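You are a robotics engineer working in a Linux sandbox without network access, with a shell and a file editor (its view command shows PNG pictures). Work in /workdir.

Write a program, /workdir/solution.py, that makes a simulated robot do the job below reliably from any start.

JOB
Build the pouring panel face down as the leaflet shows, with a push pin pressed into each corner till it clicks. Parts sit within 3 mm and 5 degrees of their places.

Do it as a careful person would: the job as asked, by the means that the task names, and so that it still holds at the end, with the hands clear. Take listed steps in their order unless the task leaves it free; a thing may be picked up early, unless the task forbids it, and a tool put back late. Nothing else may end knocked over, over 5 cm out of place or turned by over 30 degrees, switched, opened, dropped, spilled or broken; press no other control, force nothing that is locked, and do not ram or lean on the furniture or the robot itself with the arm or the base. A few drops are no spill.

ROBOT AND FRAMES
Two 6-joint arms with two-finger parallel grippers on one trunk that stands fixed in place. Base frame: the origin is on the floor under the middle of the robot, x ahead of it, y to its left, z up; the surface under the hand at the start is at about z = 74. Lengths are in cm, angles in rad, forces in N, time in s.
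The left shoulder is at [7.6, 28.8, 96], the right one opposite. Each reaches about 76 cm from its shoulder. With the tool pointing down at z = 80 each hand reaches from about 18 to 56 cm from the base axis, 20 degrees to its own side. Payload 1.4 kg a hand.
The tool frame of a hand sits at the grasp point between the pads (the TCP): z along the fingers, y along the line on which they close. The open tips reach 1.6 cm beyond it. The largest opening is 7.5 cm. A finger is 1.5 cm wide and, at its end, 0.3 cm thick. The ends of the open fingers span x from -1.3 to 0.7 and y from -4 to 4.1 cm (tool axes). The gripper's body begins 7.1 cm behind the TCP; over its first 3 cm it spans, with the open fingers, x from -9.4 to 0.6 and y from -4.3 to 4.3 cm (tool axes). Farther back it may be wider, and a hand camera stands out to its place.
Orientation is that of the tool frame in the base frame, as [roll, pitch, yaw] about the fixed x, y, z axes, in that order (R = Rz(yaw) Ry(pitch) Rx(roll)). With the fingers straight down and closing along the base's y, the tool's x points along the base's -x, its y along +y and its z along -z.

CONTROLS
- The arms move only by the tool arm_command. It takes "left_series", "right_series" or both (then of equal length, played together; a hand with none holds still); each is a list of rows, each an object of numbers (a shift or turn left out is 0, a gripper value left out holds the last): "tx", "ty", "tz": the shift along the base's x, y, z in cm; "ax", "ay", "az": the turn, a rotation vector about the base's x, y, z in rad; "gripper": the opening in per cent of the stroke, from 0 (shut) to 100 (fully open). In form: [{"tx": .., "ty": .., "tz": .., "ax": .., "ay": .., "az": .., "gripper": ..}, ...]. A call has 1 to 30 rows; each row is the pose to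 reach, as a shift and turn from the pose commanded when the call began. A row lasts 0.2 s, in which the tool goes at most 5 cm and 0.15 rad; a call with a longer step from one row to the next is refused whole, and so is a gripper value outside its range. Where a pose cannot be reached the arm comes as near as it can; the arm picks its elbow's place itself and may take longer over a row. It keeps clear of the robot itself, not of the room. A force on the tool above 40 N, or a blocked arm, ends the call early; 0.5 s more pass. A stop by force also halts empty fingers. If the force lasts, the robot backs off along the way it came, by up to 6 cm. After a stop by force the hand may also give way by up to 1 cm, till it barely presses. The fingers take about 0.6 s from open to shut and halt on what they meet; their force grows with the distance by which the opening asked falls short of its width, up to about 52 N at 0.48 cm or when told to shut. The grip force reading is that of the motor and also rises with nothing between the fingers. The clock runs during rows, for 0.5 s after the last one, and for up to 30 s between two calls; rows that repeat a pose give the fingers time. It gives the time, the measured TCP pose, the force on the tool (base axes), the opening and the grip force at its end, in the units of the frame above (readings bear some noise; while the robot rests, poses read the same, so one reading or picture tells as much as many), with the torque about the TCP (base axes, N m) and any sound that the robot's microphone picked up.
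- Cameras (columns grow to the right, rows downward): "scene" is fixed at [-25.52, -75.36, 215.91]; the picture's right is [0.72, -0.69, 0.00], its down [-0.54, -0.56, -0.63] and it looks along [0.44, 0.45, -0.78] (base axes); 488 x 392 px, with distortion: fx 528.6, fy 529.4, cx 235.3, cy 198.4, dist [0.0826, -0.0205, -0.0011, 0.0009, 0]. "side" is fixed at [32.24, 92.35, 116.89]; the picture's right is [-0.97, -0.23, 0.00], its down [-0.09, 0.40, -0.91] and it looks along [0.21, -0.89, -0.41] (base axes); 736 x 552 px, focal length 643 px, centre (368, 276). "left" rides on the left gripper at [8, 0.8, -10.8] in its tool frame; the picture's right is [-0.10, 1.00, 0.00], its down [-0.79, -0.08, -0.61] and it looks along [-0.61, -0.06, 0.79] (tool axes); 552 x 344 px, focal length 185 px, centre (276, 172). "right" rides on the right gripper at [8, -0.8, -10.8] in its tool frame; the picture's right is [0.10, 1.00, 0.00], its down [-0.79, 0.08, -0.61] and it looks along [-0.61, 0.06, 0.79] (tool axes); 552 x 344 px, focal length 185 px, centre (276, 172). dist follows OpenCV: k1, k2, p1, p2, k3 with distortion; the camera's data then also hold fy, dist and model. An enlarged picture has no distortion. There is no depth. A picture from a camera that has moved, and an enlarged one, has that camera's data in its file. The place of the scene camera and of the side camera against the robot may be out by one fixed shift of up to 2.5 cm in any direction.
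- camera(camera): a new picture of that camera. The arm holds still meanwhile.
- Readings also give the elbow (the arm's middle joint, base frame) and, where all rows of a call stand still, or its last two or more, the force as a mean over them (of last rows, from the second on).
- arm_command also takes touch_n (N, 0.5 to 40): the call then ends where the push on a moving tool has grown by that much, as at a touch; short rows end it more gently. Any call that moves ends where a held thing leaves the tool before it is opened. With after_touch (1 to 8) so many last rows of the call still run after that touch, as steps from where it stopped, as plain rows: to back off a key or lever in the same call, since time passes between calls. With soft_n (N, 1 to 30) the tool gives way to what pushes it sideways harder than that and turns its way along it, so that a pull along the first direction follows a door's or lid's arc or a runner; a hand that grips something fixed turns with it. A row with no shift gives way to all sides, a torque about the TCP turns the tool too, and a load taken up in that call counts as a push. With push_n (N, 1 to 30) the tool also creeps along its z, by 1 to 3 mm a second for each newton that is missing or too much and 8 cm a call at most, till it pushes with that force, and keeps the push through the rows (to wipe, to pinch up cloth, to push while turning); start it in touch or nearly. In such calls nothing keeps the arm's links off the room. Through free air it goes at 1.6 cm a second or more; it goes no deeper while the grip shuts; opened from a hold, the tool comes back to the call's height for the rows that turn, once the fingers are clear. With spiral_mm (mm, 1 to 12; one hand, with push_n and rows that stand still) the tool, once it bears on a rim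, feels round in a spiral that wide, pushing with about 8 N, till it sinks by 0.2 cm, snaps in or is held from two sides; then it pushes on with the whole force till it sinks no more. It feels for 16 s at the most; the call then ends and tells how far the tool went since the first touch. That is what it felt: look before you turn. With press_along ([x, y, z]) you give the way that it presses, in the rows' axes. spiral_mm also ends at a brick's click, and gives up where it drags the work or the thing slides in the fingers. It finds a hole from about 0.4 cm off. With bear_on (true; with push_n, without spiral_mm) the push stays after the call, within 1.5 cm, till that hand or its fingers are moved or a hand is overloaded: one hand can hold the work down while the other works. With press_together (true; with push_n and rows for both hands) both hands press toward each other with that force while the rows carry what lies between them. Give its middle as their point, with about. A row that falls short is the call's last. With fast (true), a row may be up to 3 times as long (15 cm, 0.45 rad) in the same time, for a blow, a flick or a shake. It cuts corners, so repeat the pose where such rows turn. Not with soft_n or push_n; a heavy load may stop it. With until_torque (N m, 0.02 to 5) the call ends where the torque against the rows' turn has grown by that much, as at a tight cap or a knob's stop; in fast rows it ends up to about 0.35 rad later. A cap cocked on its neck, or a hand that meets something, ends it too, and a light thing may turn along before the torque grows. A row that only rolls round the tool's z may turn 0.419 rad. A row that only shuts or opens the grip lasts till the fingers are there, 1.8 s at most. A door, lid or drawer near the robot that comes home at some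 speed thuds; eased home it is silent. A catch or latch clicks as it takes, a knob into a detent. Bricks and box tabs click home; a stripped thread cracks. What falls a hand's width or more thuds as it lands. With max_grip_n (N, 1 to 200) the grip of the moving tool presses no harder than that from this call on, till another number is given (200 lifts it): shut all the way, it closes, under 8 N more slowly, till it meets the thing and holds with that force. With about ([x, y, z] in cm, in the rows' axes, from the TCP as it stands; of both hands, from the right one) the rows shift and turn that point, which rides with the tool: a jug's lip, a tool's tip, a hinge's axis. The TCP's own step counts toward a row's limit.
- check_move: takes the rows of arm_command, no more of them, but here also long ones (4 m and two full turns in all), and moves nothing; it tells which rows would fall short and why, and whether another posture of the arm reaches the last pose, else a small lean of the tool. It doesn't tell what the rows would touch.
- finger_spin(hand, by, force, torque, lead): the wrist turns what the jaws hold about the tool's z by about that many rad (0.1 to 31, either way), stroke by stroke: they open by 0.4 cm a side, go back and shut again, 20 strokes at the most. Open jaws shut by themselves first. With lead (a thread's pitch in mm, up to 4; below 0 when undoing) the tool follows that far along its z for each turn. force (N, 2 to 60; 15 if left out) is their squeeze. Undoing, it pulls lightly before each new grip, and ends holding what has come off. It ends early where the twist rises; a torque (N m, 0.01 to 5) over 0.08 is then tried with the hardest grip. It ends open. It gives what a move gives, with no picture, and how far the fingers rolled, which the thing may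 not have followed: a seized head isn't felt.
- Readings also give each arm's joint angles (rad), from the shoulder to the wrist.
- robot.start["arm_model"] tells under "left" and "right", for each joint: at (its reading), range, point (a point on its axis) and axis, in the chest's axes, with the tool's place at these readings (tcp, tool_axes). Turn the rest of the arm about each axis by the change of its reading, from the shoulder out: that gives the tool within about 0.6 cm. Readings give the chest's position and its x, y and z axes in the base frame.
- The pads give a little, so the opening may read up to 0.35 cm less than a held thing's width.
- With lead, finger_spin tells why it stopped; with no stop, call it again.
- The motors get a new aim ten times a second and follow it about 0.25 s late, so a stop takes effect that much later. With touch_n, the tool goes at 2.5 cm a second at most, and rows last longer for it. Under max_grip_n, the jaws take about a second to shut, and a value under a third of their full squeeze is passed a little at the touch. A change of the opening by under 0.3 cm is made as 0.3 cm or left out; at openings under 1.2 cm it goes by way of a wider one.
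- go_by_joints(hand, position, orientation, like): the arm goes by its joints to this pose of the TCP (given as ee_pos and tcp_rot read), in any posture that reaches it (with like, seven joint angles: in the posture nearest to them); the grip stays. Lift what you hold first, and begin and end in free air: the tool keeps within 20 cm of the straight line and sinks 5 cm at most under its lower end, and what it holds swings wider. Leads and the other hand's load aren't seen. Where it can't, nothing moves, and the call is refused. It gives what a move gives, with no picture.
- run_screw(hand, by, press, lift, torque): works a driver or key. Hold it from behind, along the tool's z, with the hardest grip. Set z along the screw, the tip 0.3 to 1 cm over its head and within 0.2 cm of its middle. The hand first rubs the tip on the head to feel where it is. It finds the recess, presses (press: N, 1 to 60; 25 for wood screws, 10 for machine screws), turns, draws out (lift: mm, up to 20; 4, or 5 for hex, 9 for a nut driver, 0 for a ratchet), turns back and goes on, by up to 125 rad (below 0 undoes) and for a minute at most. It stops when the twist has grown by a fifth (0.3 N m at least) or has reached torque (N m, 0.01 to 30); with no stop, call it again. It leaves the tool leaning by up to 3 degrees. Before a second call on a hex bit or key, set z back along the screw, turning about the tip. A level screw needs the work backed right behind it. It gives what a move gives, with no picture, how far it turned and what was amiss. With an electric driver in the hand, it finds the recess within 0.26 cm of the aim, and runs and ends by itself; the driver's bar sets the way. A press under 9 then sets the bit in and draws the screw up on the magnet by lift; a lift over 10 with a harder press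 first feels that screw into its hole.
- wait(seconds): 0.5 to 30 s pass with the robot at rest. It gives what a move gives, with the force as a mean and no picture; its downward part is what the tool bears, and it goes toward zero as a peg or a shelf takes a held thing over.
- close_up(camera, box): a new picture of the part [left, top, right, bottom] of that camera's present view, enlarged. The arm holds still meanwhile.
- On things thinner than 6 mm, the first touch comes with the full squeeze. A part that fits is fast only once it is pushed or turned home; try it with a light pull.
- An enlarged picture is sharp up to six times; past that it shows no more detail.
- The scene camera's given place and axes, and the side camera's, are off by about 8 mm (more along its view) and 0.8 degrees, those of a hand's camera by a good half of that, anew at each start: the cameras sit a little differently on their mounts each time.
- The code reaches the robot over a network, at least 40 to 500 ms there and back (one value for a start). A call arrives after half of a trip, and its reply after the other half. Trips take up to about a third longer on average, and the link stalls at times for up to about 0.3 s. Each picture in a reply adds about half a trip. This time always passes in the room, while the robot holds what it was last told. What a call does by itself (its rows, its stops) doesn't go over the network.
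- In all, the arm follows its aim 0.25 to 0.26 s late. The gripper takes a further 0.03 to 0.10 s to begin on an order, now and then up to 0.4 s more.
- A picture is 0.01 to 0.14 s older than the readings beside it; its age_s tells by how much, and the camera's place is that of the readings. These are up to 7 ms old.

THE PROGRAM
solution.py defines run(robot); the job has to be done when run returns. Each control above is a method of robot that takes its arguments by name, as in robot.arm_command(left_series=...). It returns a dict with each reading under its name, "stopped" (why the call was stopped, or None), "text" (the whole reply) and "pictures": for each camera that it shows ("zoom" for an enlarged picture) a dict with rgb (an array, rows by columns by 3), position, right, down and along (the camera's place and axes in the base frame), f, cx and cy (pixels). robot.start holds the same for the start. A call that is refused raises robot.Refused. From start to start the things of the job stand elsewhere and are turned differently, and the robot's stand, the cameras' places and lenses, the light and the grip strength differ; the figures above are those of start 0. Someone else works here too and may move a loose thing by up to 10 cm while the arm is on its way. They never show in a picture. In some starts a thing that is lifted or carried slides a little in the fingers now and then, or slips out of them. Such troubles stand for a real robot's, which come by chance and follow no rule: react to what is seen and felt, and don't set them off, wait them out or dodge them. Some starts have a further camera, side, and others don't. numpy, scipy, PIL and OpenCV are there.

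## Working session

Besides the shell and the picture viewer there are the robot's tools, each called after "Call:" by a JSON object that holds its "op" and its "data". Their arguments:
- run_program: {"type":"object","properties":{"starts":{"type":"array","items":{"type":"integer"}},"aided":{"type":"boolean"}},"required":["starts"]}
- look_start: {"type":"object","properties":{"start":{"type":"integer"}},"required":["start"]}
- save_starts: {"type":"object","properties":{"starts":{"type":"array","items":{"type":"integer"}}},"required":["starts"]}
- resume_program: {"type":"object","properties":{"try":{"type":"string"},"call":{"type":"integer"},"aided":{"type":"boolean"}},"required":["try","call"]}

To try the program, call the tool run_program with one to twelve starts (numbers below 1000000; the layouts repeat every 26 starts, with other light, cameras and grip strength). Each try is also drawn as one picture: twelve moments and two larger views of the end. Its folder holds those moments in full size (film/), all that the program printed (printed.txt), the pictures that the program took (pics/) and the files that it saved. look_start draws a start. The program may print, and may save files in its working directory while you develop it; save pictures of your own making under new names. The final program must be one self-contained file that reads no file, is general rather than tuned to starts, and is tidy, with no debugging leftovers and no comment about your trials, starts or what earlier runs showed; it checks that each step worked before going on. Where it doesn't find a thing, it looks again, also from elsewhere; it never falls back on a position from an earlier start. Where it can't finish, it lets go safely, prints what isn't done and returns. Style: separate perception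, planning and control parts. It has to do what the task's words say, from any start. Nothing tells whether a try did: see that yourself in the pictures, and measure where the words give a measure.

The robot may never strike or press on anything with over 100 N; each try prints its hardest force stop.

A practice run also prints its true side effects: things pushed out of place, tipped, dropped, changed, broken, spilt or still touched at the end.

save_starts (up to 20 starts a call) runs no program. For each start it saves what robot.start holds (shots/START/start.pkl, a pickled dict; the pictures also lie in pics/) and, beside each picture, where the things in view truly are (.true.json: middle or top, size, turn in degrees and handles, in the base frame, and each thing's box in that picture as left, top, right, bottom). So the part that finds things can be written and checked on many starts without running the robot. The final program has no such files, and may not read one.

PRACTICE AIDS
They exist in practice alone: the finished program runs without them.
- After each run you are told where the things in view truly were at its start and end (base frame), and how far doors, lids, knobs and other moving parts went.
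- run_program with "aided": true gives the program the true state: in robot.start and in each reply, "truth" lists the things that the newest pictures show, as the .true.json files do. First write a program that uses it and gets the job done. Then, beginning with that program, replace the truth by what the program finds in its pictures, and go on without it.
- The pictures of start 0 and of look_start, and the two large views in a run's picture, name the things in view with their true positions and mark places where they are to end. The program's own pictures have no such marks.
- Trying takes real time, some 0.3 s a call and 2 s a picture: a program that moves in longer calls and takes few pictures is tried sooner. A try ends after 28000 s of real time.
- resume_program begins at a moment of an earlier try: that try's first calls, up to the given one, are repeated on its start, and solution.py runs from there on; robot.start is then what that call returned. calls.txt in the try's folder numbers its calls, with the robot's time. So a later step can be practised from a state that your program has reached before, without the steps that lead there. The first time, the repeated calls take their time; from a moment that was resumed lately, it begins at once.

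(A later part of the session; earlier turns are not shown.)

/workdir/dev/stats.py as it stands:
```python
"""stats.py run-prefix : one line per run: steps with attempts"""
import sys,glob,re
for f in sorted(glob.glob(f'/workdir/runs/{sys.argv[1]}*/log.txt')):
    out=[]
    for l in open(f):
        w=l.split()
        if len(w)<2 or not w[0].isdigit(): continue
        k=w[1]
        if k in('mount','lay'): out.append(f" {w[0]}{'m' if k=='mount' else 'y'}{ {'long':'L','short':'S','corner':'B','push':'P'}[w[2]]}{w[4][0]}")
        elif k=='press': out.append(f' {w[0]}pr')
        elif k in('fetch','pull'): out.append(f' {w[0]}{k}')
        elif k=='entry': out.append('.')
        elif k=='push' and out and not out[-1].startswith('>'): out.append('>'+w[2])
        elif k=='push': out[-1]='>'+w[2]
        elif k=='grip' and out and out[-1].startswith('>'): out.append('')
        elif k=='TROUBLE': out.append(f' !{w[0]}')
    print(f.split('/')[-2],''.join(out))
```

Call:
{"op": "run_program", "data": {"starts": [1,4,7,0,9,17,19,12]}}

```text
start 1: the program ran to its end; ended at 1378 s after 836 calls; force stops 0; side effects: none; picture: runs/037_start1/film.png
truly, at the start (base frame, cm): long bar middle [48.4, 22.4, 75.0], turned -1.0 degrees; short bar middle [46.9, -17.4, 75.0], turned 0.0 degrees; long bar middle [51.5, 27.5, 75.0], turned 4.0 degrees; short bar middle [45.7, -40.9, 75.0], turned 173.0 degrees; corner block middle [33.3, 48.3, 74.9], turned 162.0 degrees; corner block middle [42.6, 38.5, 74.9], turned 29.0 degrees; corner block middle [36.9, -29.3, 74.9], turned -94.0 degrees; corner block middle [46.3, -23.4, 74.9], turned 91.0 degrees; blue push pin middle [64.7, -9.6, 75.2], turned 160.0 degrees; blue push pin middle [31.9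, -20.0, 75.2], turned 172.0 degrees; blue push pin middle [55.0, -26.6, 75.2], turned -48.0 degrees; blue push pin middle [65.9, -35.1, 75.2], turned 6.0 degrees; birch panel middle [47.0, 2.0, 75.9], turned -90.0 degrees
truly, at the end (base frame, cm): long bar middle [55.7, 1.4, 75.9], turned 90.0 degrees; short bar middle [46.7, -10.0, 75.9], turned 0.0 degrees; long bar middle [37.8, 1.5, 75.9], turned -90.0 degrees; short bar middle [46.8, 13.0, 75.9], turned 180.0 degrees; corner block middle [39.4, 11.4, 76.4], turned 91.0 degrees; corner block middle [54.1, 11.3, 76.4], turned 0.0 degrees; corner block middle [54.1, -8.5, 76.4], turned -90.0 degrees; corner block middle [39.3, -8.4, 76.4], turned 180.0 degrees; blue push pin middle [37.7, -10.0, 78.4], turned 24.0 degrees; blue push pin middle [55.6, -10.1, 78.4], turned 169.0 degrees; blue push pin middle [55.8, 12.9, 78.4], turned -155.0 degrees; blue push pin middle [66.1, -31.3, 75.2], turned 34.0 degrees; birch panel middle [46.7, 1.5, 75.9], turned -90.0 degrees
LEFT [0, 0, 0, 1] real 666 troubles ['761:a push pin is not where it was', '836:there is no way for a push pin', '836:there is no way for a push pin', '836:there is no way for a push pin']

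start 4: the program ran to its end; ended at 1323 s after 720 calls; force stops 0; side effects: none; picture: runs/037_start4/film.png
truly, at the start (base frame, cm): long bar middle [39.5, 32.9, 75.0], turned -1.0 degrees; short bar middle [40.1, -9.3, 75.0], turned -4.0 degrees; long bar middle [47.7, 40.0, 75.0], turned -168.0 degrees; short bar middle [41.1, -15.1, 75.0], turned 1.0 degrees; corner block middle [56.4, 50.3, 74.9], turned 140.0 degrees; corner block middle [29.3, 56.9, 74.9], turned -168.0 degrees; corner block middle [41.8, -28.8, 74.9], turned 16.0 degrees; corner block middle [52.6, -33.5, 74.9], turned 76.0 degrees; blue push pin middle [37.8, -6.6, 75.2], turned -104.0 degrees; blue push pin middle [53.5, -23.0, 75.4], turned 163.0 degrees; blue push pin middle [56.7, -2.4, 75.2], turned 166.0 degrees; blue push pin middle [69.8, -22.9, 75.2], turned -9.0 degrees; birch panel middle [42.0, 12.0, 75.9], turned -90.0 degrees
truly, at the end (base frame, cm): long bar middle [50.9, 20.1, 75.9], turned -76.0 degrees; short bar middle [41.0, 22.8, 76.9], turned 0.0 degrees; long bar middle [33.4, 15.9, 75.9], turned 104.0 degrees; short bar middle [44.9, 6.8, 75.9], turned 14.0 degrees; corner block middle [56.4, 50.3, 74.9], turned 140.0 degrees; corner block middle [29.3, 56.9, 74.9], turned -168.0 degrees; corner block middle [41.8, -28.8, 74.9], turned 16.0 degrees; corner block middle [52.6, -33.5, 74.9], turned 76.0 degrees; blue push pin middle [38.0, -5.6, 75.2], turned -100.0 degrees; blue push pin middle [53.5, -23.0, 75.4], turned 163.0 degrees; blue push pin middle [56.7, -2.4, 75.2], turned 166.0 degrees; blue push pin middle [69.8, -22.9, 75.2], turned -9.0 degrees; birch panel middle [42.1, 18.0, 75.9], turned -76.0 degrees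; panel leaflet middle [75.7, 9.1, 87.3], turned -98.0 degrees
LEFT [0, 1, 4, 4] real 675 troubles ['322:a short bar is not where it was', '457:there is no way for a short bar', '587:there is no way for a short bar', '720:there is no way for a short bar']

start 7: the program ran to its end; ended at 1228 s after 917 calls; force stops 0; side effects: none; picture: runs/037_start7/film.png
truly, at the start (base frame, cm): long bar middle [40.6, 32.5, 75.0], turned -177.0 degrees; short bar middle [32.9, -9.5, 75.0], turned 1.0 degrees; long bar middle [37.5, 42.7, 75.0], turned -11.0 degrees; short bar middle [34.5, -14.8, 75.0], turned -1.0 degrees; corner block middle [29.5, 54.5, 74.9], turned 65.0 degrees; corner block middle [39.5, 54.9, 74.9], turned -14.0 degrees; corner block middle [37.6, -31.3, 74.9], turned -41.0 degrees; corner block middle [24.2, -21.0, 74.9], turned -94.0 degrees; blue push pin middle [40.3, -4.4, 75.3], turned -38.0 degrees; blue push pin middle [57.0, 1.9, 75.2], turned -94.0 degrees; blue push pin middle [52.2, 12.4, 75.2], turned -137.0 degrees; blue push pin middle [55.9, -17.5, 75.2], turned -120.0 degrees; birch panel middle [37.0, 12.0, 75.9], turned -90.0 degrees
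truly, at the end (base frame, cm): long bar middle [28.0, 12.1, 75.9], turned 90.0 degrees; short bar middle [37.0, 23.6, 75.9], turned 0.0 degrees; long bar middle [46.0, 12.0, 75.9], turned -90.0 degrees; short bar middle [37.0, 0.5, 75.9], turned 0.0 degrees; corner block middle [44.3, 2.1, 76.4], turned -90.0 degrees; corner block middle [44.4, 21.9, 76.4], turned 1.0 degrees; corner block middle [29.6, 22.0, 76.4], turned 90.0 degrees; corner block middle [29.6, 2.1, 76.4], turned 180.0 degrees; blue push pin middle [28.0, 23.5, 78.4], turned -66.0 degrees; blue push pin middle [28.0, 0.5, 78.4], turned 23.0 degrees; blue push pin middle [45.9, 0.5, 78.4], turned -180.0 degrees; blue push pin middle [45.9, 23.5, 78.4], turned -174.0 degrees
LEFT [0, 0, 0, 0] real 650 troubles ['212:a short bar is not where it was']

start 0: the program ran to its end; ended at 1410 s after 1087 calls; force stops 0; side effects: none; picture: runs/037_start0/film.png
truly, at the start (base frame, cm): long bar middle [48.2, 25.6, 75.0], turned -2.0 degrees; short bar middle [46.8, -15.7, 75.0], turned -10.0 degrees; long bar middle [31.2, 22.4, 75.0], turned -84.0 degrees; short bar middle [42.4, -22.8, 75.0], turned 173.0 degrees; corner block middle [40.2, 48.9, 74.9], turned -85.0 degrees; corner block middle [48.1, 35.8, 74.9], turned 115.0 degrees; corner block middle [40.4, -34.1, 74.9], turned 173.0 degrees; corner block middle [63.6, -6.9, 74.9], turned -136.0 degrees; blue push pin middle [80.3, -24.5, 75.2], turned 36.0 degrees; blue push pin middle [49.7, -37.0, 75.2], turned -102.0 degrees; blue push pin middle [62.1, -37.1, 75.2], turned -127.0 degrees; blue push pin middle [50.1, -29.1, 75.2], turned -92.0 degrees; birch panel middle [47.0, 7.0, 75.9], turned -90.0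 degrees
truly, at the end (base frame, cm): long bar middle [55.4, 5.9, 75.9], turned -93.0 degrees; short bar middle [45.9, -5.2, 75.9], turned -3.0 degrees; long bar middle [37.5, 6.8, 75.9], turned -93.0 degrees; short bar middle [47.1, 17.8, 75.9], turned 177.0 degrees; corner block middle [54.4, 15.9, 76.4], turned -3.0 degrees; corner block middle [39.7, 16.6, 76.4], turned 87.0 degrees; corner block middle [53.4, -3.9, 76.4], turned -92.0 degrees; corner block middle [38.7, -3.1, 76.4], turned 177.0 degrees; blue push pin middle [71.3, -38.8, 75.2], turned -141.0 degrees; blue push pin middle [54.9, -5.6, 78.7], turned -179.0 degrees; blue push pin middle [62.1, -37.1, 75.2], turned -127.0 degrees; blue push pin middle [56.0, 17.4, 78.4], turned -146.0 degrees; birch panel middle [46.5, 6.3, 75.9], turned -93.0 degrees; panel leaflet middle [81.8, 17.1, 87.3], turned -99.0 degrees
LEFT [0, 0, 0, 3] real 708 troubles ['915:a pin does not click', '918:the right arm does not get where', '991:a pin does not click', '1087:a pin does not click']

start 9: the program ran to its end; ended at 1585 s after 1118 calls; force stops 0; side effects: none; picture: runs/037_start9/film.png
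truly, at the start (base frame, cm): long bar middle [57.8, 28.4, 75.0], turned 14.0 degrees; short bar middle [45.1, -12.1, 75.0], turned -1.0 degrees; long bar middle [33.0, 39.9, 75.0], turned -95.0 degrees; short bar middle [45.6, -22.4, 75.0], turned 5.0 degrees; corner block middle [57.0, 41.5, 74.9], turned 160.0 degrees; corner block middle [44.0, 40.2, 74.9], turned 158.0 degrees; corner block middle [42.8, -31.0, 74.9], turned 75.0 degrees; corner block middle [34.0, -40.9, 74.9], turned 101.0 degrees; blue push pin middle [30.9, -13.4, 75.2], turned -169.0 degrees; blue push pin middle [76.8, -21.1, 75.2], turned -26.0 degrees; blue push pin middle [66.9, -2.5, 75.2], turned -8.0 degrees; blue push pin middle [68.7, -25.7, 75.2], turned -101.0 degrees; birch panel middle [47.0, 7.0, 75.9], turned -90.0 degrees
truly, at the end (base frame, cm): long bar middle [37.9, 7.0, 75.9], turned -90.0 degrees; short bar middle [46.9, -4.5, 75.9], turned 0.0 degrees; long bar middle [55.9, 7.0, 75.9], turned -90.0 degrees; short bar middle [46.9, 18.6, 75.9], turned 0.0 degrees; corner block middle [54.3, 16.9, 76.4], turned 0.0 degrees; corner block middle [39.5, -2.9, 76.4], turned 179.0 degrees; corner block middle [39.6, 17.0, 76.4], turned 90.0 degrees; corner block middle [54.3, -2.9, 76.4], turned -90.0 degrees; blue push pin middle [55.9, 18.5, 78.4], turned -135.0 degrees; blue push pin middle [38.0, 18.6, 78.4], turned -14.0 degrees; blue push pin middle [38.0, -4.5, 78.4], turned 136.0 degrees; blue push pin middle [55.9, -4.5, 78.4], turned -136.0 degrees
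LEFT [0, 0, 0, 0] real 799 troubles ['644:the corner block does not go on ', '1035:the push pin is not to be seen i']

start 17: the program ran to its end; ended at 1265 s after 852 calls; force stops 0; side effects: pp pin1 on the floor; picture: runs/037_start17/film.png
truly, at the start (base frame, cm): long bar middle [46.5, 21.6, 75.0], turned 168.0 degrees; short bar middle [44.5, -17.4, 75.0], turned -3.0 degrees; long bar middle [59.1, 29.5, 75.0], turned 6.0 degrees; short bar middle [50.9, -28.3, 75.0], turned -14.0 degrees; corner block middle [42.9, 47.8, 74.9], turned -74.0 degrees; corner block middle [55.5, 37.2, 74.9], turned -11.0 degrees; corner block middle [75.4, -42.9, 74.9], turned 78.0 degrees; corner block middle [54.8, -41.7, 74.9], turned -15.0 degrees; blue push pin middle [67.3, -5.2, 75.2], turned -16.0 degrees; blue push pin middle [36.3, -23.1, 75.2], turned 118.0 degrees; blue push pin middle [42.9, -38.1, 75.2], turned -144.0 degrees; blue push pin middle [78.7, -30.1, 75.2], turned 154.0 degrees; birch panel middle [52.0, 2.0, 75.9], turned -90.0 degrees
truly, at the end (base frame, cm): long bar middle [58.2, 1.9, 75.9], turned 90.0 degrees; short bar middle [49.2, 13.5, 75.9], turned 0.0 degrees; long bar middle [40.2, 1.9, 75.9], turned -90.0 degrees; short bar middle [49.2, -9.6, 75.9], turned 0.0 degrees; corner block middle [41.9, 11.8, 76.4], turned 89.0 degrees; corner block middle [56.6, 11.9, 76.4], turned -1.0 degrees; corner block middle [41.8, -7.9, 76.4], turned -179.0 degrees; corner block middle [56.6, -8.0, 76.4], turned -89.0 degrees; blue push pin middle [67.3, -5.2, 75.2], turned -16.0 degrees; blue push pin middle [27.9, 26.6, 1.2], turned 54.0 degrees; blue push pin middle [58.2, 13.5, 78.4], turned -91.0 degrees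; blue push pin middle [77.4, -31.4, 75.2], turned 158.0 degrees; birch panel middle [49.2, 2.0, 75.9], turned -90.0 degrees
LEFT [0, 0, 0, 3] real 701 troubles ['158:the left arm was stopped: stoppe', '363:the right arm was stopped: out o', '424:a corner block is not where it w', '852:a push pin is not where it was']

start 19: the program ran to its end; ended at 494 s after 341 calls; force stops 1, the hardest at 40 N; side effects: pp long0 is still touched; picture: runs/037_start19/film.png
truly, at the start (base frame, cm): long bar middle [59.3, 36.0, 75.0], turned 10.0 degrees; short bar middle [50.3, -5.2, 75.0], turned -7.0 degrees; long bar middle [56.0, 45.0, 75.0], turned -4.0 degrees; short bar middle [37.0, -21.6, 75.0], turned 93.0 degrees; corner block middle [65.8, 55.4, 74.9], turned 35.0 degrees; corner block middle [43.5, 65.1, 74.9], turned 112.0 degrees; corner block middle [44.2, -14.4, 74.9], turned 171.0 degrees; corner block middle [73.0, 2.7, 74.9], turned 168.0 degrees; blue push pin middle [75.6, -10.5, 75.2], turned -73.0 degrees; blue push pin middle [47.2, -22.4, 75.2], turned -80.0 degrees; blue push pin middle [51.6, -30.3, 75.2], turned -70.0 degrees; blue push pin middle [56.9, -16.3, 75.2], turned -21.0 degrees; birch panel middle [52.0, 17.0, 75.9], turned -90.0 degrees
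truly, at the end (base frame, cm): long bar middle [57.8, 17.2, 81.4], turned 90.0 degrees; short bar middle [50.3, -5.2, 75.0], turned -7.0 degrees; long bar middle [41.9, 17.1, 75.9], turned -90.0 degrees; short bar middle [37.0, -21.6, 75.0], turned 93.0 degrees; corner block middle [65.8, 55.4, 74.9], turned 35.0 degrees; corner block middle [43.5, 65.1, 74.9], turned 112.0 degrees; corner block middle [44.2, -14.4, 74.9], turned 171.0 degrees; corner block middle [71.4, 9.0, 74.9], turned -166.0 degrees; blue push pin middle [74.9, -16.6, 75.2], turned -62.0 degrees; blue push pin middle [47.2, -22.4, 75.2], turned -80.0 degrees; blue push pin middle [51.6, -30.3, 75.2], turned -70.0 degrees; blue push pin middle [56.9, -16.3, 75.2], turned -21.0 degrees; birch panel middle [50.8, 17.0, 75.9], turned -90.0 degrees; panel leaflet middle [89.4, 26.9, 87.3], turned -93.0 degrees
LEFT [1, 2, 4, 4] real 279 troubles ['298:the left arm was stopped: out of', '339:the left arm was stopped: stoppe', '341:there is no way for a long bar', '341:there is no way for a long bar']

start 12: the program ran to its end; ended at 1275 s after 823 calls; force stops 0; side effects: none; picture: runs/037_start12/film.png
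truly, at the start (base frame, cm): long bar middle [59.2, 52.2, 75.0], turned 3.0 degrees; short bar middle [42.0, -2.3, 75.0], turned 19.0 degrees; long bar middle [45.6, 43.5, 75.0], turned -4.0 degrees; short bar middle [56.1, -33.9, 75.0], turned -150.0 degrees; corner block middle [47.1, 36.3, 74.9], turned 170.0 degrees; corner block middle [45.6, 66.3, 74.9], turned -144.0 degrees; corner block middle [50.8, -11.6, 74.9], turned 170.0 degrees; corner block middle [49.0, -21.7, 74.9], turned 134.0 degrees; blue push pin middle [68.0, 2.3, 75.2], turned -166.0 degrees; blue push pin middle [65.6, -8.0, 75.2], turned 1.0 degrees; blue push pin middle [31.9, -18.0, 75.2], turned -165.0 degrees; blue push pin middle [77.6, -16.7, 75.2], turned -40.0 degrees; birch panel middle [47.0, 17.0, 75.9], turned -90.0 degrees
truly, at the end (base frame, cm): long bar middle [38.0, 17.0, 75.9], turned -90.0 degrees; short bar middle [47.1, 5.4, 75.9], turned 0.0 degrees; long bar middle [56.0, 17.0, 75.9], turned -90.0 degrees; short bar middle [46.9, 28.5, 75.9], turned 180.0 degrees; corner block middle [54.3, 26.9, 76.4], turned 0.0 degrees; corner block middle [39.6, 26.9, 76.4], turned 90.0 degrees; corner block middle [54.4, 7.1, 76.4], turned -90.0 degrees; corner block middle [39.6, 7.0, 76.4], turned -179.0 degrees; blue push pin middle [55.9, 28.6, 78.4], turned 116.0 degrees; blue push pin middle [64.5, -16.3, 75.2], turned 9.0 degrees; blue push pin middle [56.0, 5.5, 78.4], turned -154.0 degrees; blue push pin middle [75.5, -17.8, 75.2], turned -39.0 degrees; birch panel middle [47.0, 17.0, 75.9], turned -90.0 degrees
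LEFT [0, 0, 0, 2] real 642 troubles ['436:a corner block is not where it w', '817:the fingers have not got the pus', '820:a push pin is not where it was', '823:there is no way for a push pin']
```

```bash
cd /workdir; python3 dev/stats.py 037; cat dev/lg.sh; echo; dev/lg.sh 037_start1 700 836 200
```

```text
037_start0  98fetch 155fetch 210mLr. 266mLl. 326mSr. 368mSl.. 437mBl.. 512mBr. 560mBl. 620mBr. 669yPr 696mPr. 721pr>8>19 772yPr 798mPr. 823pr>8>17>17>17>17 !915 915pr !918 918pr>8>17>17>17>17 !991 991pr>8>17>17>17>17 !1087
037_start1  107fetch 142mLr.. 230mLl. 279mSr. 323mSr. 378mBr. 420mBl. 473mBr. 525mBl. 570mPr. 591pr>8>20>20 655mPr. 689pr>8>17 747yPr !761 783mPr. 804pr>8>17 !836 !836 !836
037_start12  95fetch 131mLl. 186fetch 222mLl. 276fetch 322mSr. 380ySr 408mSl. !436 457mBl. 507mBr. 551mBr. 597mBl. 639mPr. 670pr>8>18>18>17 744mPl. 763pr>8>21 !817 !820 !823
037_start17  105mLl. !158 181mLl. 249fetch 285mSr. 333fetch 362mSr !363 364mSr.. !424 445mBl. 489mBr. 530mBl.... 648yBr 676mBl. 721mPr. 743pr>8>18>18>18 821mPl.. !852
037_start19  100fetch 146mLl. 209fetch 244yLl 272fetch !298 299yLl 326mLl !339 !341 !341
037_start4  87mLl. 150mLl. 199mSr. 241mSl... !322 !457 !587 !720
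037_start7  110mLl. 169mLl. !212 247mSr. 291mSl. 337mBl. 385mBl. 426mBr. 472mBr.. 541yPr 566mPr. 598pr>8>17 647yPr 673mPr. 692pr>8>20 746yPr 772mPr. 796pr>8>13 866mPl. 885pr>8>17
037_start9  110fetch 154mLr.. 232mLl. 293mSr. 346mSr. 394mBl.. 467mBr. 509mBl..... !644 645mBl. 689mBr. 730mPr. 751pr>8>19 811yPr 837mPl. 859pr>8>17>17>17 935yPl 962mPl. 982pr>8>22 1033yPr !1035 1035yPr 1060mPr. 1083pr>8>17
#!/bin/bash
# lg.sh run from to : compact log
awk -v a=$2 -v b=$3 '$1>=a && $1<=b' /workdir/runs/$1/log.txt | sed -E 's/-?0\.( |\]|,)/0\1/g; s/-?0\.0(,|\])/0\1/g; s/ +/ /g; s/\[ /[/g; s/ \]/]/g; s/0\.([0-9])/.\1/g; s/,//g' | cut -c1-${4:-200}

 707 grip 1.82 [-.12 0 .71]
 708 push 4 [-.18 .04 .5] [-5.8 1.5 5.1]
 709 push 8 [-.18 .06 .29] [1.7 -.2 1.1]
 712 grip 2.09 [-.14 -.02 .21]
 713 push 4 [-.24 .08 .26] [-6.4 1.5 4.7]
 714 push 9 [-.23 .09 .13] [4.1 -1.5 1.7]
 715 push 13 [-.29 .18 -.02] [-4.6 1.2 13.3]
 716 ! snap | None
 716 push 17 [-.36 .24 -.55] [-3.4 1.0 16.1]
 721 inspect .82 all .81 off [[.02 -.03 .02]] tilt [.02 -.03]
 721 pick push pin right cost 6.0 from [64. -9. 75.] to [48. -17. 75.] relay True q [.39 .89 1.47 .81 2.23 1.7] pull .0
 725 confirm .91 moved [.01 .09 -.05 0 0 0]
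 727 confirm .89 moved [-.03 -.02 -.13 0 0 0]
 745 grip 1.86 miss [.01 -.05 .14]
 747 load .68/.69/.72 all .69 gap 1.86 slip [-.12 -.07 -.05 -.01 .02 -.02] 
 747 lay push pin right cost 4.6 from [63. -9. 80] to [48. -17. 75.] relay True q [.4 .89 1.45 .85 2.25 1.74] pull .0
 751 load .83/.83 all .83 gap 1.86 slip [.07 0 -.1 0 -.02 0] 
 759 pick push pin right cost 1.9 from [48. -18. 75.] to [37. -10 77.] relay False q [.23 .46 2.26 .02 .6 -1.1] pull .0
 761 confirm .00 moved [.28 1.51 0 0 0 -.12]
 761 TROUBLE a push pin is not where it was
 766 look 0 right [40 -9. 101.] 2 2 4 4 1
 766 pick push pin right cost 2.9 from [45. -19. 75.] to [37. -10 77.] relay False q [.23 .46 2.26 .02 .6 -1.1] pull .0
 770 confirm .94 moved [-.04 -.02 -.06 -.02 -.01 .01]
 772 confirm .90 moved [-.02 0 -.06 0 0 0]
 781 grip 1.86 miss [-.13 .01 .03]
 783 load .84/.84/.83 all .84 gap 1.86 slip [.05 .08 .03 -.01 -.01 .03] 
 783 mount push pin right cost 1.9 from [45. -19. 79.] to [37. -10 77.] relay False q [.24 .44 2.28 -.02 .62 -1.09] pull .0
 786 load .50/.53 all .78 gap 1.86 slip [-.03 .02 .09 0 .01 0] panel [-.23 .05 .06]
 789 load .55/.60 all .71 gap 1.86 slip [.01 0 .01 0 .02 0] panel [-.03 .03 -.1]
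 793 entry [[-.01 .02 1.44]] joint 1 way [-.55 -.13 -1.]
 797 plunged [[-.07 .19 .95]]
 798 down [[-.02 .19 .84]]
 799 load .50/.52 all .67 gap 1.86 slip [-.02 0 .05 0 .01 0] panel [-.04 .08 -.05]
 799 seen [[.03 .16 .9]]
 804 inspect .67 all .76 off [[.02 .04 .88]] tilt [.02 .01]
 804 press
 804 right q [.56 .61 1.73 .69 1.65 .43] lean 5
 807 inspect .78 all .69 off [[.05 .03 .87]] tilt [.02 -.01]
 819 grip 1.79 [-.04 .01 .82]
 820 push 4 [-.1 .05 .55] [-.7 -.7 7.5]
 821 push 8 [-.11 .04 .41] [-2.0 -1.4 12.1]
 827 grip 1.79 [-.09 .08 .55]
 828 push 4 [-.14 .06 .4] [-.5 .9 9.4]
 829 push 9 [-.15 .04 .35] [.8 .4 12.4]
 830 push 13 [-.17 .04 .28] [-.6 0 16.7]
 831 ! snap | None
 831 push 17 [-.2 .05 -.17] [-.9 .8 18.9]
 836 inspect .77 all .71 off [[.04 .02 .04]] tilt [-.02 .01]
 836 TROUBLE there is no way for a push pin
 836 TROUBLE there is no way for a push pin
 836 TROUBLE there is no way for a push pin
```

```bash
cd /workdir; cat src/c_fit.py src/d_find.py
```

```text
# =============================================================== perception

def soft(value, low, high):
    return np.clip((value - low) / (high - low), 0, 1)


def colour_kinds(rgb, gain):
    """How well each colour suits each material, from 0 to 1; gain is what the picture was multiplied by."""
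    r, g, b = rgb[..., 0], rgb[..., 1], rgb[..., 2]
    total = r + g + b + 20
    burnt = soft((rgb / gain)[..., :2].min(-1), 200, 235)
    green = soft((g - r) / total, 0.015, 0.06) * soft((g - b) / total, -0.02, 0.01) * (1 - burnt)
    blue = soft((b - r) / total, 0.08, 0.18) * soft((b - g) / total, 0.02, 0.08)
    warm = soft((r - b) / total, 0.05, 0.13) * (1 - green)
    glare = np.maximum(soft(np.minimum(r, g), 200, 240), burnt)
    grey = (1 - np.maximum(np.maximum(green, blue), warm)) * (1 - glare)
    wood = np.maximum(warm, glare)
    dark = 1 - soft(total, 70, 140)
    kinds = np.ones(rgb.shape[:-1] + (10,), np.float32)
    kinds[..., TABLE] = 0.25 + 0.75 * np.maximum(grey, dark)
    kinds[..., MAT] = 0.05 + 0.95 * np.maximum(green, 0.6 * dark)
    kinds[..., WOOD] = kinds[..., DOWEL] = kinds[..., CHERRY] = 0.03 + 0.97 * wood
    kinds[..., BLUE] = 0.03 + 0.97 * np.maximum(blue, 0.3 * glare)
    return kinds


class Camera:
    """Where a picture was taken from; riders are (shape, pose in the camera's frame)."""

    def __init__(self, pose, riders=()):
        self.pose = pose
        self.riders = list(riders)

    def bodies(self):
        return [Body(shape, self.pose @ pose) for shape, pose in self.riders]


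def picture_pose(picture):
    rot = Rotation.from_matrix(np.c_[picture['right'], picture['down'], picture['along']]).as_matrix()
    return make_pose(rot, picture['position'])


class View:
    """One picture without distortion; several may share a camera."""

    def __init__(self, picture, camera, gain=1.0):
        self.camera = camera
        self.focal = picture['f']
        self.centre = np.array([picture['cx'], picture['cy']]) - 0.5
        self.image = cv2.GaussianBlur(np.float32(picture['rgb']), (0, 0), 0.7)
        self.gain = np.float32(gain)
        self.size = np.array(self.image.shape[1::-1])

    def shrunk(self, times):
        rgb = cv2.resize(self.image, None, fx=1 / times, fy=1 / times, interpolation=cv2.INTER_AREA)
        cx, cy = (self.centre + 0.5) / times
        return View(dict(rgb=rgb, f=self.focal / times, cx=cx, cy=cy), self.camera, self.gain)

    def project(self, points):
        local = carry(inverse(self.camera.pose), points)
        depth = local[..., 2]
        return local[..., :2] / np.maximum(depth, 0.1)[..., None] * self.focal + self.centre, depth

    def rays(self, pixels):
        flat = (np.asarray(pixels, float) - self.centre) / self.focal
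        return np.concatenate([flat, np.ones(flat.shape[:-1] + (1,))], -1) @ self.camera.pose[:3, :3].T

    def on_level(self, pixels, height):
        rays, eye = self.rays(pixels), self.camera.pose[:3, 3]
        return eye + rays * ((height - eye[2]) / np.minimum(rays[..., 2], -1e-3))[..., None]

    def inside(self, pixels, margin=0):
        return np.all((pixels >= margin) & (pixels <= self.size - 1 - margin), axis=-1)

    def colours(self, pixels):
        """The colours at pixels, an array of rows by columns by 2, with the camera's cast taken out."""
        rgb = cv2.remap(self.image, np.float32(pixels), None, cv2.INTER_LINEAR, borderMode=cv2.BORDER_REPLICATE)
        return rgb * self.gain

    def cover(self, bodies):
        """The part of the picture that the bodies take up."""
        mask = np.zeros(self.size[::-1], np.uint8)
        for body in bodies:
            for corners in body.shape.corners:
                local = carry(inverse(self.camera.pose) @ body.pose, corners)
                front, behind = local[local[:, 2] >= 1, None], local[None, local[:, 2] < 1]
                cuts = front + (behind - front) * (front[..., 2:] - 1) / (front[..., 2:] - behind[..., 2:])
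                local = np.vstack([front[:, 0], cuts.reshape(-1, 3)])
                if len(local):
                    pixels = local[:, :2] / local[:, 2:] * self.focal + self.centre
                    cv2.fillConvexPoly(mask, cv2.convexHull(np.int32(np.clip(pixels, -3e4, 3e4).round())), 1)
        return mask


class Matches:
    """The visible edge points of some bodies in one view, with the picture's edges near each."""

    CHOICES = 4

    def __init__(self, view, fitted, scene, reach, step=5.0):
        self.view = view
        eye = view.camera.pose[:3, 3]
        points, tangents, holes, owner = [], [], [], []
        for index, body in enumerate(fitted):
            local_eye = carry(inverse(body.pose), eye)
            p, t, h = body.shape.edge_points(local_eye, step * max(norm(local_eye), 8) / view.focal)
            points.append(carry(body.pose, p))
            tangents.append(t @ body.pose[:3, :3].T)
            holes.append(h)
            owner.append(np.full(len(p), index))
        points, tangents, holes, owner = map(np.concatenate, (points, tangents, holes, owner))
        pixels, depth = view.project(points)
        along = view.project(points + 0.01 * tangents)[0] - pixels
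        keep = np.flatnonzero((depth > 2) & view.inside(pixels, 4) & (norm(along) > 0.002 * view.focal / depth))
        scene = list(scene) + view.camera.bodies()
        keep = keep[cast_all(scene, eye, points[keep] - eye, shrink=0.02)[0] > 0.998]
        along = unit(along[keep])
        across = np.c_[-along[:, 1], along[:, 0]]
        offset = np.maximum(1.2, 0.04 * view.focal / depth[keep])[:, None] * across
        (far0, side0, face0), (far1, side1, face1) = (
            cast_all(scene, eye, view.rays(pixels[keep] + sign * offset)) for sign in (-1, 1))
        seam = (side0 == side1) & (((face0 * face1).sum(1) > 0.95) | (side0 == BLUE)) & ~holes[keep]
        apart = np.abs(np.minimum(far0, 500) - np.minimum(far1, 500)) > 0.6
        good = (side0 != HAND) & (side1 != HAND) & (apart | ~seam)
        self.sides = np.c_[side0, side1][good]
        keep = keep[good]
        self.points, self.pixels, self.owner, self.holes = points[keep], pixels[keep], owner[keep], holes[keep]
        self.sides[self.holes] = HOLE
        self.across = across[good]
        self.trust = np.where(seam[good], 0.3, 1.0)
        local = carry(inverse(view.camera.pose), self.points)
        slope = np.c_[self.across, -(self.across * local[:, :2]).sum(1) / local[:, 2]]
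        self.gradient = view.focal / local[:, 2:] * slope @ view.camera.pose[:3, :3].T
        self.offsets = self.weights = np.zeros((0, self.CHOICES))
        if len(keep):
            self.search(int(np.ceil(reach)) + 3, along[good])

    def search(self, reach, along):
        steps = np.arange(-reach, reach + 1)
        line = self.pixels[:, None] + steps[:, None] * self.across[:, None]
        strips = [self.view.colours(line + k * along[:, None]) for k in (-1.5, 0, 1.5)]
        rgb = sum(strips) / 3
        slope = np.zeros_like(rgb)
        slope[:, 1:-1] = (rgb[:, 2:] - rgb[:, :-2]) / 2
        steep, change = norm(slope), norm(slope / np.sqrt(rgb + 8)) / 2
        skew = norm(np.sqrt(strips[2] + 8) - np.sqrt(strips[0] + 8)) / 3
        kinds = colour_kinds(rgb, self.view.gain)
        rows = np.arange(len(rgb))
        suits = np.zeros_like(change)
        suits[:, 2:-2] = kinds[rows, :-4, self.sides[:, 0]] * kinds[rows, 4:, self.sides[:, 1]]
        before, after = np.roll(steep, 1, 1), np.roll(steep, -1, 1)
        peak = (steep > before) & (steep >= after) & self.view.inside(line, 1)
        weight = peak * suits * change ** 2 / (change ** 2 + 0.25 ** 2) * soft(change - skew, 0, 0.6 * change + 1e-6)
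        weight *= soft(change, 0.05, 0.12)
        fine = steps + 0.5 * (before - after) / np.minimum(before - 2 * steep + after, -1e-6)
        best = np.argsort(-weight, axis=1)[:, :self.CHOICES]
        self.offsets = np.clip(np.take_along_axis(fine, best, 1), -reach, reach)
        self.weights = np.take_along_axis(weight, best, 1)

    def pull(self, pose, mask=True):
        """How the edge points move across their edges, in pixels, with a step of pose."""
        rows = np.c_[self.gradient, np.cross(self.points - pose[:3, 3], self.gradient)]
        return rows * np.broadcast_to(mask, len(rows))[:, None]


def spread(shift, turn, lift=None, tilt=None):
    """A pose's covariance: sideways shift, turn about z, and shift along z and tilt where they differ."""
    lift, tilt = shift if lift is None else lift, turn if tilt is None else tilt
    return np.diag(np.square([shift, shift, lift, tilt, tilt, turn]))


def lying(shift, turn):
    return spread(shift, turn, 0.003, 0.0003)


def spread_in(frame, shifts, turns, pose):
    """The covariance of a pose that may shift along and turn about the axes of another frame."""
    axes = frame[:3, :3]
    slope = np.block([[axes, np.cross(axes.T, pose[:3, 3] - frame[:3, 3]).T], [0 * axes, axes]]) * np.r_[shifts, turns]
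    return slope @ slope.T


class Fit:
    """Moves cameras and bodies till the bodies' edges lie on those in the pictures.

    free maps each camera or body that may move to the covariance of its present pose.
    """

    PIXEL_NOISE = 1.0
    CLUTTER = 0.12

    def __init__(self, views, fitted, scene, free, reach, guesses=0):
        self.views, self.fitted, self.scene = views, list(fitted), scene
        self.things = list(free)
        self.prior = np.zeros((6 * len(free),) * 2)
        for k, thing in enumerate(self.things):
            self.prior[6 * k:6 * k + 6, 6 * k:6 * k + 6] = np.linalg.inv(free[thing])
        self.moved = np.zeros(len(self.prior))
        while True:
            last = reach <= 3
            self.measure(reach, 5.0 if reach < 8 else 8.0)
            step = self.solve(reach, guesses)
            for k, thing in enumerate(self.things):
                thing.pose = nudged(thing.pose, step[6 * k:6 * k + 6])
            self.moved += step
            if last:
                break
            reach, guesses = max(3, reach / 2.5), 0
        miss = self.offsets - (self.rows @ step)[:, None]
        self.agree = (soft(self.weights, 0.05, 0.4) * np.exp(-0.5 * (miss / 0.9) ** 2)).max(1, initial=0)
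        self.covariance = np.linalg.inv(self.information)

    def measure(self, reach, step):
        self.matches = [Matches(view, self.fitted, self.scene, reach, step) for view in self.views]
        blocks = []
        for match in self.matches:
            row = []
            for thing in self.things:
                if isinstance(thing, Camera):
                    row.append(-match.pull(thing.pose, thing is match.view.camera))
                else:
                    moves = np.array([thing in (body, body.base) for body in self.fitted])
                    row.append(match.pull(thing.pose, moves[match.owner]))
            blocks.append(np.hstack(row))
        self.rows = np.vstack(blocks)
        for name in ('offsets', 'weights', 'trust', 'owner', 'holes'):
            setattr(self, name, np.concatenate([getattr(match, name) for match in self.matches]))

    def likeness(self, step, blur):
        miss = self.offsets - (self.rows @ step)[:, None]
        return self.weights * np.exp(-0.5 * (miss / blur) ** 2)

    def merit(self, step, blur):
        total = self.moved + step
        return self.trust @ np.log(self.CLUTTER + self.likeness(step, blur).sum(1)) - total @ self.prior @ total

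    def descend(self, step, blur):
        while True:
            blur = max(blur, 0.6)
            for _ in range(2):
                like = self.likeness(step, blur)
                like *= (self.trust / (self.CLUTTER + like.sum(1)))[:, None] / max(blur, self.PIXEL_NOISE) ** 2
                self.information = self.prior + self.rows.T @ (self.rows * like.sum(1)[:, None])
                step = np.linalg.solve(self.information,
                                       self.rows.T @ (like * self.offsets).sum(1) - self.prior @ self.moved)
            if blur <= 0.6:
                return step
            blur /= 1.35

    def solve(self, reach, guesses):
        still = np.zeros(len(self.prior))
        found = [self.descend(still, blur) for blur in (reach / 2, reach / 6)]
        if guesses and len(self.rows):
            draws = np.random.default_rng(0).multivariate_normal(still, np.linalg.inv(self.prior), guesses)
            found += self.descend_from(draws, reach / 6, 6)
            found += self.descend_from(self.slides(self.best_of(found), reach), max(reach / 20, 1), 3)
        return self.best_of(found)

    def descend_from(self, steps, blur, count):
        return [self.descend(step, blur) for step in sorted(steps, key=lambda step: -self.merit(step, blur))[:count]]

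    def best_of(self, steps):
        return self.descend(max(steps, key=lambda step: self.merit(step, 0.9)), 0.6)

    def slides(self, step, reach):
        """Steps either way from step, along the direction that the edges matched so far leave most open."""
        way = eigh(self.rows.T @ self.rows, self.information)[1][:, -1]
        return step + np.outer(np.linspace(-reach, reach, 41), way / max(np.abs(self.rows @ way).max(), 1e-6))

    def support(self, body=None):
        """The share of a body's visible edge that the pictures show, and how many points that is."""
        mine = self.trust * (True if body is None else self.owner == self.fitted.index(body))
        return float(mine @ self.agree / max(mine.sum(), 1)), float(mine @ self.agree)

    def doubt(self, thing):
        k = 6 * self.things.index(thing)
        return self.covariance[k:k + 6, k:k + 6]


def align(views, scene, free, slack, fitted=None):
    """A fit that looks for edges up to slack cm from where they are expected."""
    bodies = fitted or list(free)
    reaches = [max(slack * view.focal / max(norm(view.camera.pose[:3, 3] - body.middle), 12) for body in bodies)
               for view in views]
    if max(reaches) > 50:
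        small = [view.shrunk(reach / 30) if reach > 30 else view for view, reach in zip(views, reaches)]
        Fit(small, bodies, scene, free, 30, guesses=80)
        return Fit(views, bodies, scene, free, 7.5)
    return Fit(views, bodies, scene, free, max(*reaches, 6), guesses=80)


CELL = 0.3
TABLE_GREY = 90     # the brightness to which pictures of the table are brought
LIKELY = 0.62


def level_pose(shape, x, y, level, yaw):
    """A thing lying at rest."""
    return lying_pin(x, y, level, yaw) if shape is PIN else flat_pose(x, y, level, yaw)


def tipped_block(rot):
    """A block that rests on an inner edge of its foot and an edge of its plate."""
    corner = np.array([-0.35, -0.35, 0])
    return make_pose(rot, 0.1 * corner) @ make_pose(at=-corner)


ODD_RESTS = {BLOCK: [tipped_block(rot_y(-29.7 * DEG)), tipped_block(rot_x(29.7 * DEG))]}


def whiteness(rgb):
    return soft(rgb.min(-1), 1.3 * TABLE_GREY, 1.6 * TABLE_GREY) * soft(np.ptp(rgb, axis=-1) / (rgb.max(-1) + 1), 0.3, 0.2)


def colour_of(shape, rgb, gain):
    """How well each colour suits a shape."""
    suits = colour_kinds(rgb, gain)[..., BLUE if shape is PIN else WOOD]
    return np.maximum(suits, whiteness(rgb)) if shape is LEAFLET else suits


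def look_alikes(shape, things):
    """The things against which a shape does not stand out."""
    return [thing for thing in things if thing.shape is LEAFLET
            or (thing.shape is not MAT_SHAPE and (thing.shape is PIN) == (shape is PIN))]


@functools.lru_cache(maxsize=None)
def stencils(shape):
    """For a range of turns: the shape's footprint less a band around it; of the leaflet, only the front foot."""
    turns = {PIN: range(0, 180, 45), BLOCK: range(0, 90, 10), LEAFLET: range(-36, 37, 3)}.get(shape, range(-90, 90, 4))
    corners = carry(level_pose(shape, 0, 0, 0, 0), np.vstack([c for c in shape.corners if np.ptp(c[:, 0]) > 0.3]))
    back = 2.4 if shape is LEAFLET else np.inf
    corners[:, 0] = np.minimum(corners[:, 0], back)
    found = []
    for yaw in np.array(turns) * DEG:
        outline = (corners @ rot_z(yaw).T)[:, 1::-1] / CELL
        half = np.ceil(np.abs(outline).max(0) + 2.2 / CELL).astype(int)
        inside = np.zeros(2 * half[::-1] + 1, np.uint8)
        cv2.fillConvexPoly(inside, cv2.convexHull(np.int32((outline + half) * 8)), 1, shift=3)
        away = cv2.distanceTransform(1 - inside, cv2.DIST_L2, 3) * CELL
        x, y = (np.indices(inside.shape) - half[::-1, None, None]) * CELL
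        core = cv2.erode(inside, np.ones((3, 3)))
        band = (away > 0.6) & (away < 1.9) & (x * np.cos(yaw) + y * np.sin(yaw) < back)
        found.append((yaw, np.float32(core / core.sum() - band / band.sum())))
    return found


class Chart:
    """A picture redrawn as a map, as if all that it shows lay at one level."""

    def __init__(self, view, level):
        self.view = view
        xs, ys = np.arange(12, 92, CELL), np.arange(-65, 80, CELL)
        self.places = np.stack(np.meshgrid(xs, ys, [level], indexing='ij'), -1)[:, :, 0]
        self.pixels, depth = view.project(self.places)
        steep = angle_between(view.camera.pose[:3, 3] - self.places, UP) < 66 * DEG
        self.shown = view.inside(self.pixels, 2) & (depth > 2) & steep
        self.rgb = view.colours(self.pixels)

    def seen(self, hiding):
        mask = cv2.dilate(self.view.cover(self.view.camera.bodies() + hiding), np.ones((3, 3)))
        return self.shown & (cv2.remap(mask, np.float32(self.pixels), None, cv2.INTER_NEAREST) == 0)

    def table_colour(self):
        """The table is the commonest of the dull colours below the camera."""
        rgb = self.rgb[self.seen([]) & (self.places[..., 0] > 25)]
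        vivid = np.ptp(rgb, axis=1) / (rgb.sum(1) + 20)
        return np.median(rgb[vivid < np.quantile(vivid, 0.4)], axis=0)

    def peaks(self, shape, hiding, least=0.52):
        """The places where the map looks like the shape, best first: (score, x, y, yaw)."""
        suits = np.float32(np.where(self.seen(hiding), colour_of(shape, self.rgb, self.view.gain), 0.35))
        rows, columns = np.nonzero(suits > 0.6)
        if not len(rows):
            return []
        window = tuple(slice(max(k.min() - 20, 0), k.max() + 20) for k in (rows, columns))
        scores = np.array([cv2.filter2D(suits[window], -1, stencil) for _, stencil in stencils(shape)])
        best = scores.max(0)
        found = []
        for row, column in np.argwhere((best > least) & (best == cv2.dilate(best, np.ones((15, 15))))):
            yaw = stencils(shape)[scores[:, row, column].argmax()][0]
            found.append((best[row, column], *self.places[window][row, column, :2], yaw))
        return sorted(found, reverse=True)


def overlay(view, bodies, things, slack):
    """Shifts each body on its level to where its outline best covers its colour; tells how well each does."""
    small = view.shrunk(3)
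    hidden = small.cover(view.camera.bodies() + look_alikes(bodies[0].shape, things))
    suits = np.where(hidden, np.float32(0.5), colour_of(bodies[0].shape, small.image * small.gain, small.gain))
    scores = []
    for body in bodies:
        pixel, depth = small.project(body.middle)
        scale = small.focal / max(depth, 8)
        inside = small.cover([body])
        band = cv2.dilate(inside, np.ones((2 * int(0.3 * scale) + 3,) * 2)) - inside
        pad = int(slack * scale) + 1
        stencil = np.float32(inside / max(inside.sum(), 1) - band / max(band.sum(), 1))
        score = cv2.matchTemplate(np.pad(suits, pad, constant_values=0.5), stencil, cv2.TM_CCORR)
        _, best, _, shift = cv2.minMaxLoc(score)
        body.pose = shifted(body.pose, small.on_level(pixel + shift - pad, body.middle[2]) - body.middle)
        scores.append(best)
    return np.array(scores)


def likeness(fit, body):
    """How well a fitted body explains the pictures, scaled to the contrast of its edges; holes count for a third."""
    share, count = fit.support(body)
    holes = fit.holes & (fit.owner == fit.fitted.index(body))
    share = share if holes.sum() < 6 else (2 * share + fit.agree[holes].mean()) / 3
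    return share * soft(count, 10, 30) * {PIN: 1.2, BLOCK: 1.2, RACK: 0.82}.get(body.shape, 1)


def guesses_at(shape, x, y, level, yaw, rest):
    """Groups of near guesses at a thing whose footprint is known, one group for each way that it may face."""
    if shape is PIN:
        turns = np.arange(0, 360, 15).reshape(4, 6)
    else:
        turns = np.add.outer((0, 90, 180, 270), (-6, 0, 6)) if shape is BLOCK else [(-2, 0, 2)]
    return [[Body(shape, level_pose(shape, x, y, level, yaw + turn * DEG) @ rest) for turn in group] for group in turns]


def best_match(view, things, groups, slack):
    """Of groups of guesses at a thing that lies at rest, the likest one, fitted, and its likeness."""
    best, scores = [], []
    for group in groups:
        body = group[0]
        if len(group) > 1:
            overlay(view, group, things, slack)
            body = group[overlay(view, group, things, 0.6).argmax()]
        doubt = spread(0.25, 0.15, 0.12, 0.1) if body.shape is PIN else spread(0.5, 0.05, 0.12, 0.006)
        best.append(body)
        scores.append(likeness(align([view], things + [body], {body: doubt}, 0.5 if body.shape in (PIN, BLOCK) else 1.8), body))
    DEBUG('match', view, [best[np.argmax(scores)]], things, [(b.shape.name, s) for b, s in zip(best, scores)])
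    body = best[np.argmax(scores)]
    if body.shape is PIN:
        body.pose = rolled(body.pose, np.cross(UP, body.pose[:3, 2]))
    return body, max(scores)


def unhidden(view, body, things):
    """The share of a body that is in the picture with nothing before it."""
    points, eye = carry(body.pose, body.shape.skin[::4]), view.camera.pose[:3, 3]
    pixels, depth = view.project(points)
    others = view.camera.bodies() + [thing for thing in things if thing is not body]
    return np.mean(view.inside(pixels) & (depth > 2) & (cast_all(others, eye, points - eye)[0] > 0.93))


def scan(hand, scene, shapes, disturbed):
    """Adds the things of these shapes that the hand now sees to the scene; gives places that want another look."""
    level = TABLE_Z + 1.2
    chart = Chart(hand.look(), level)
    eye = chart.view.camera.pose[:3, 3]
    leads = sorted(((*peak, shape) for shape in shapes for peak in chart.peaks(shape, look_alikes(shape, scene.things))),
                   key=lambda lead: -lead[0])
    unsure = []
    while leads:
        promise, x, y, yaw, shape = leads[0]
        first = Body(shape, level_pose(shape, x, y, TABLE_Z, yaw))
        rivals = [lead for lead in leads if (lead[4] is PIN) == (shape is PIN)
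                  and first.clearance(np.array([[*lead[1:3], level]]), 1.0) < 1.0]
        leads = [lead for lead in leads if lead not in rivals]
        if unhidden(chart.view, first, scene.things) < 0.8:
            unsure += [first] if promise > 0.62 else []
            continue
        groups, odd = [], []
        for _, x, y, yaw, shape in {lead[4]: lead for lead in reversed(rivals)}.values():
            spots = eye + np.outer(np.linspace(0.8, 1.01, 40), [x, y, level] - eye)
            floor = scene.level(spots, hand.load)
            k = np.argmax(spots[:, 2] < floor + 1.25)
            groups += guesses_at(shape, *spots[k, :2], floor[k], yaw, np.eye(4))
            odd += [group for rest in ODD_RESTS.get(shape, ()) for group in guesses_at(shape, *spots[k, :2], floor[k], yaw, rest)]
        view = hand.look(np.vstack([group[0].corners() for group in groups]), margin=1.5)
        slack = 1.5 if first.shape in (PIN, BLOCK) else 4.0
        body, score = best_match(view, scene.things, groups, slack)
        if score < 0.8 and odd and disturbed:
            body, score = max((body, score), best_match(view, scene.things, odd, slack), key=lambda pair: pair[1])
        apart = all(thing.clearance(body.middle[None], 1.0) > 0.3 for thing in scene.things)
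        if score > LIKELY and apart and unhidden(view, body, scene.things) > 0.93:
            scene.things.append(body)
        elif promise > 0.7 or score > 0.5:
            unsure.append(first)
    return unsure


def find_leaflet(view, scene):
    """Finds the leaflet's front foot, then slides the leaflet along it till its sides fit."""
    for _, x, y, yaw in Chart(view, TABLE_Z).peaks(LEAFLET, [scene.panel], 0.6)[:4]:
        guesses = [Body(LEAFLET, flat_pose(x, y, TABLE_Z, yaw) @ flat_pose(0, along, 0)) for along in range(-14, 15, 2)]
        fits = [align([view], scene.things + [body], {body: lying(1.0, 0.03)}, 1.5).support() for body in guesses]
        (share, _), leaflet = max(zip(fits, guesses), key=lambda pair: pair[0][0] * pair[0][1])
        board = view.cover([leaflet]) > view.cover(view.camera.bodies())
        DEBUG('match', view, [leaflet], scene.things, [('le', share), ('w', whiteness(view.image * view.gain)[board].mean())])
        if share > 0.6 and whiteness(view.image * view.gain)[board].mean() > 0.22:
            return leaflet
    return None
```

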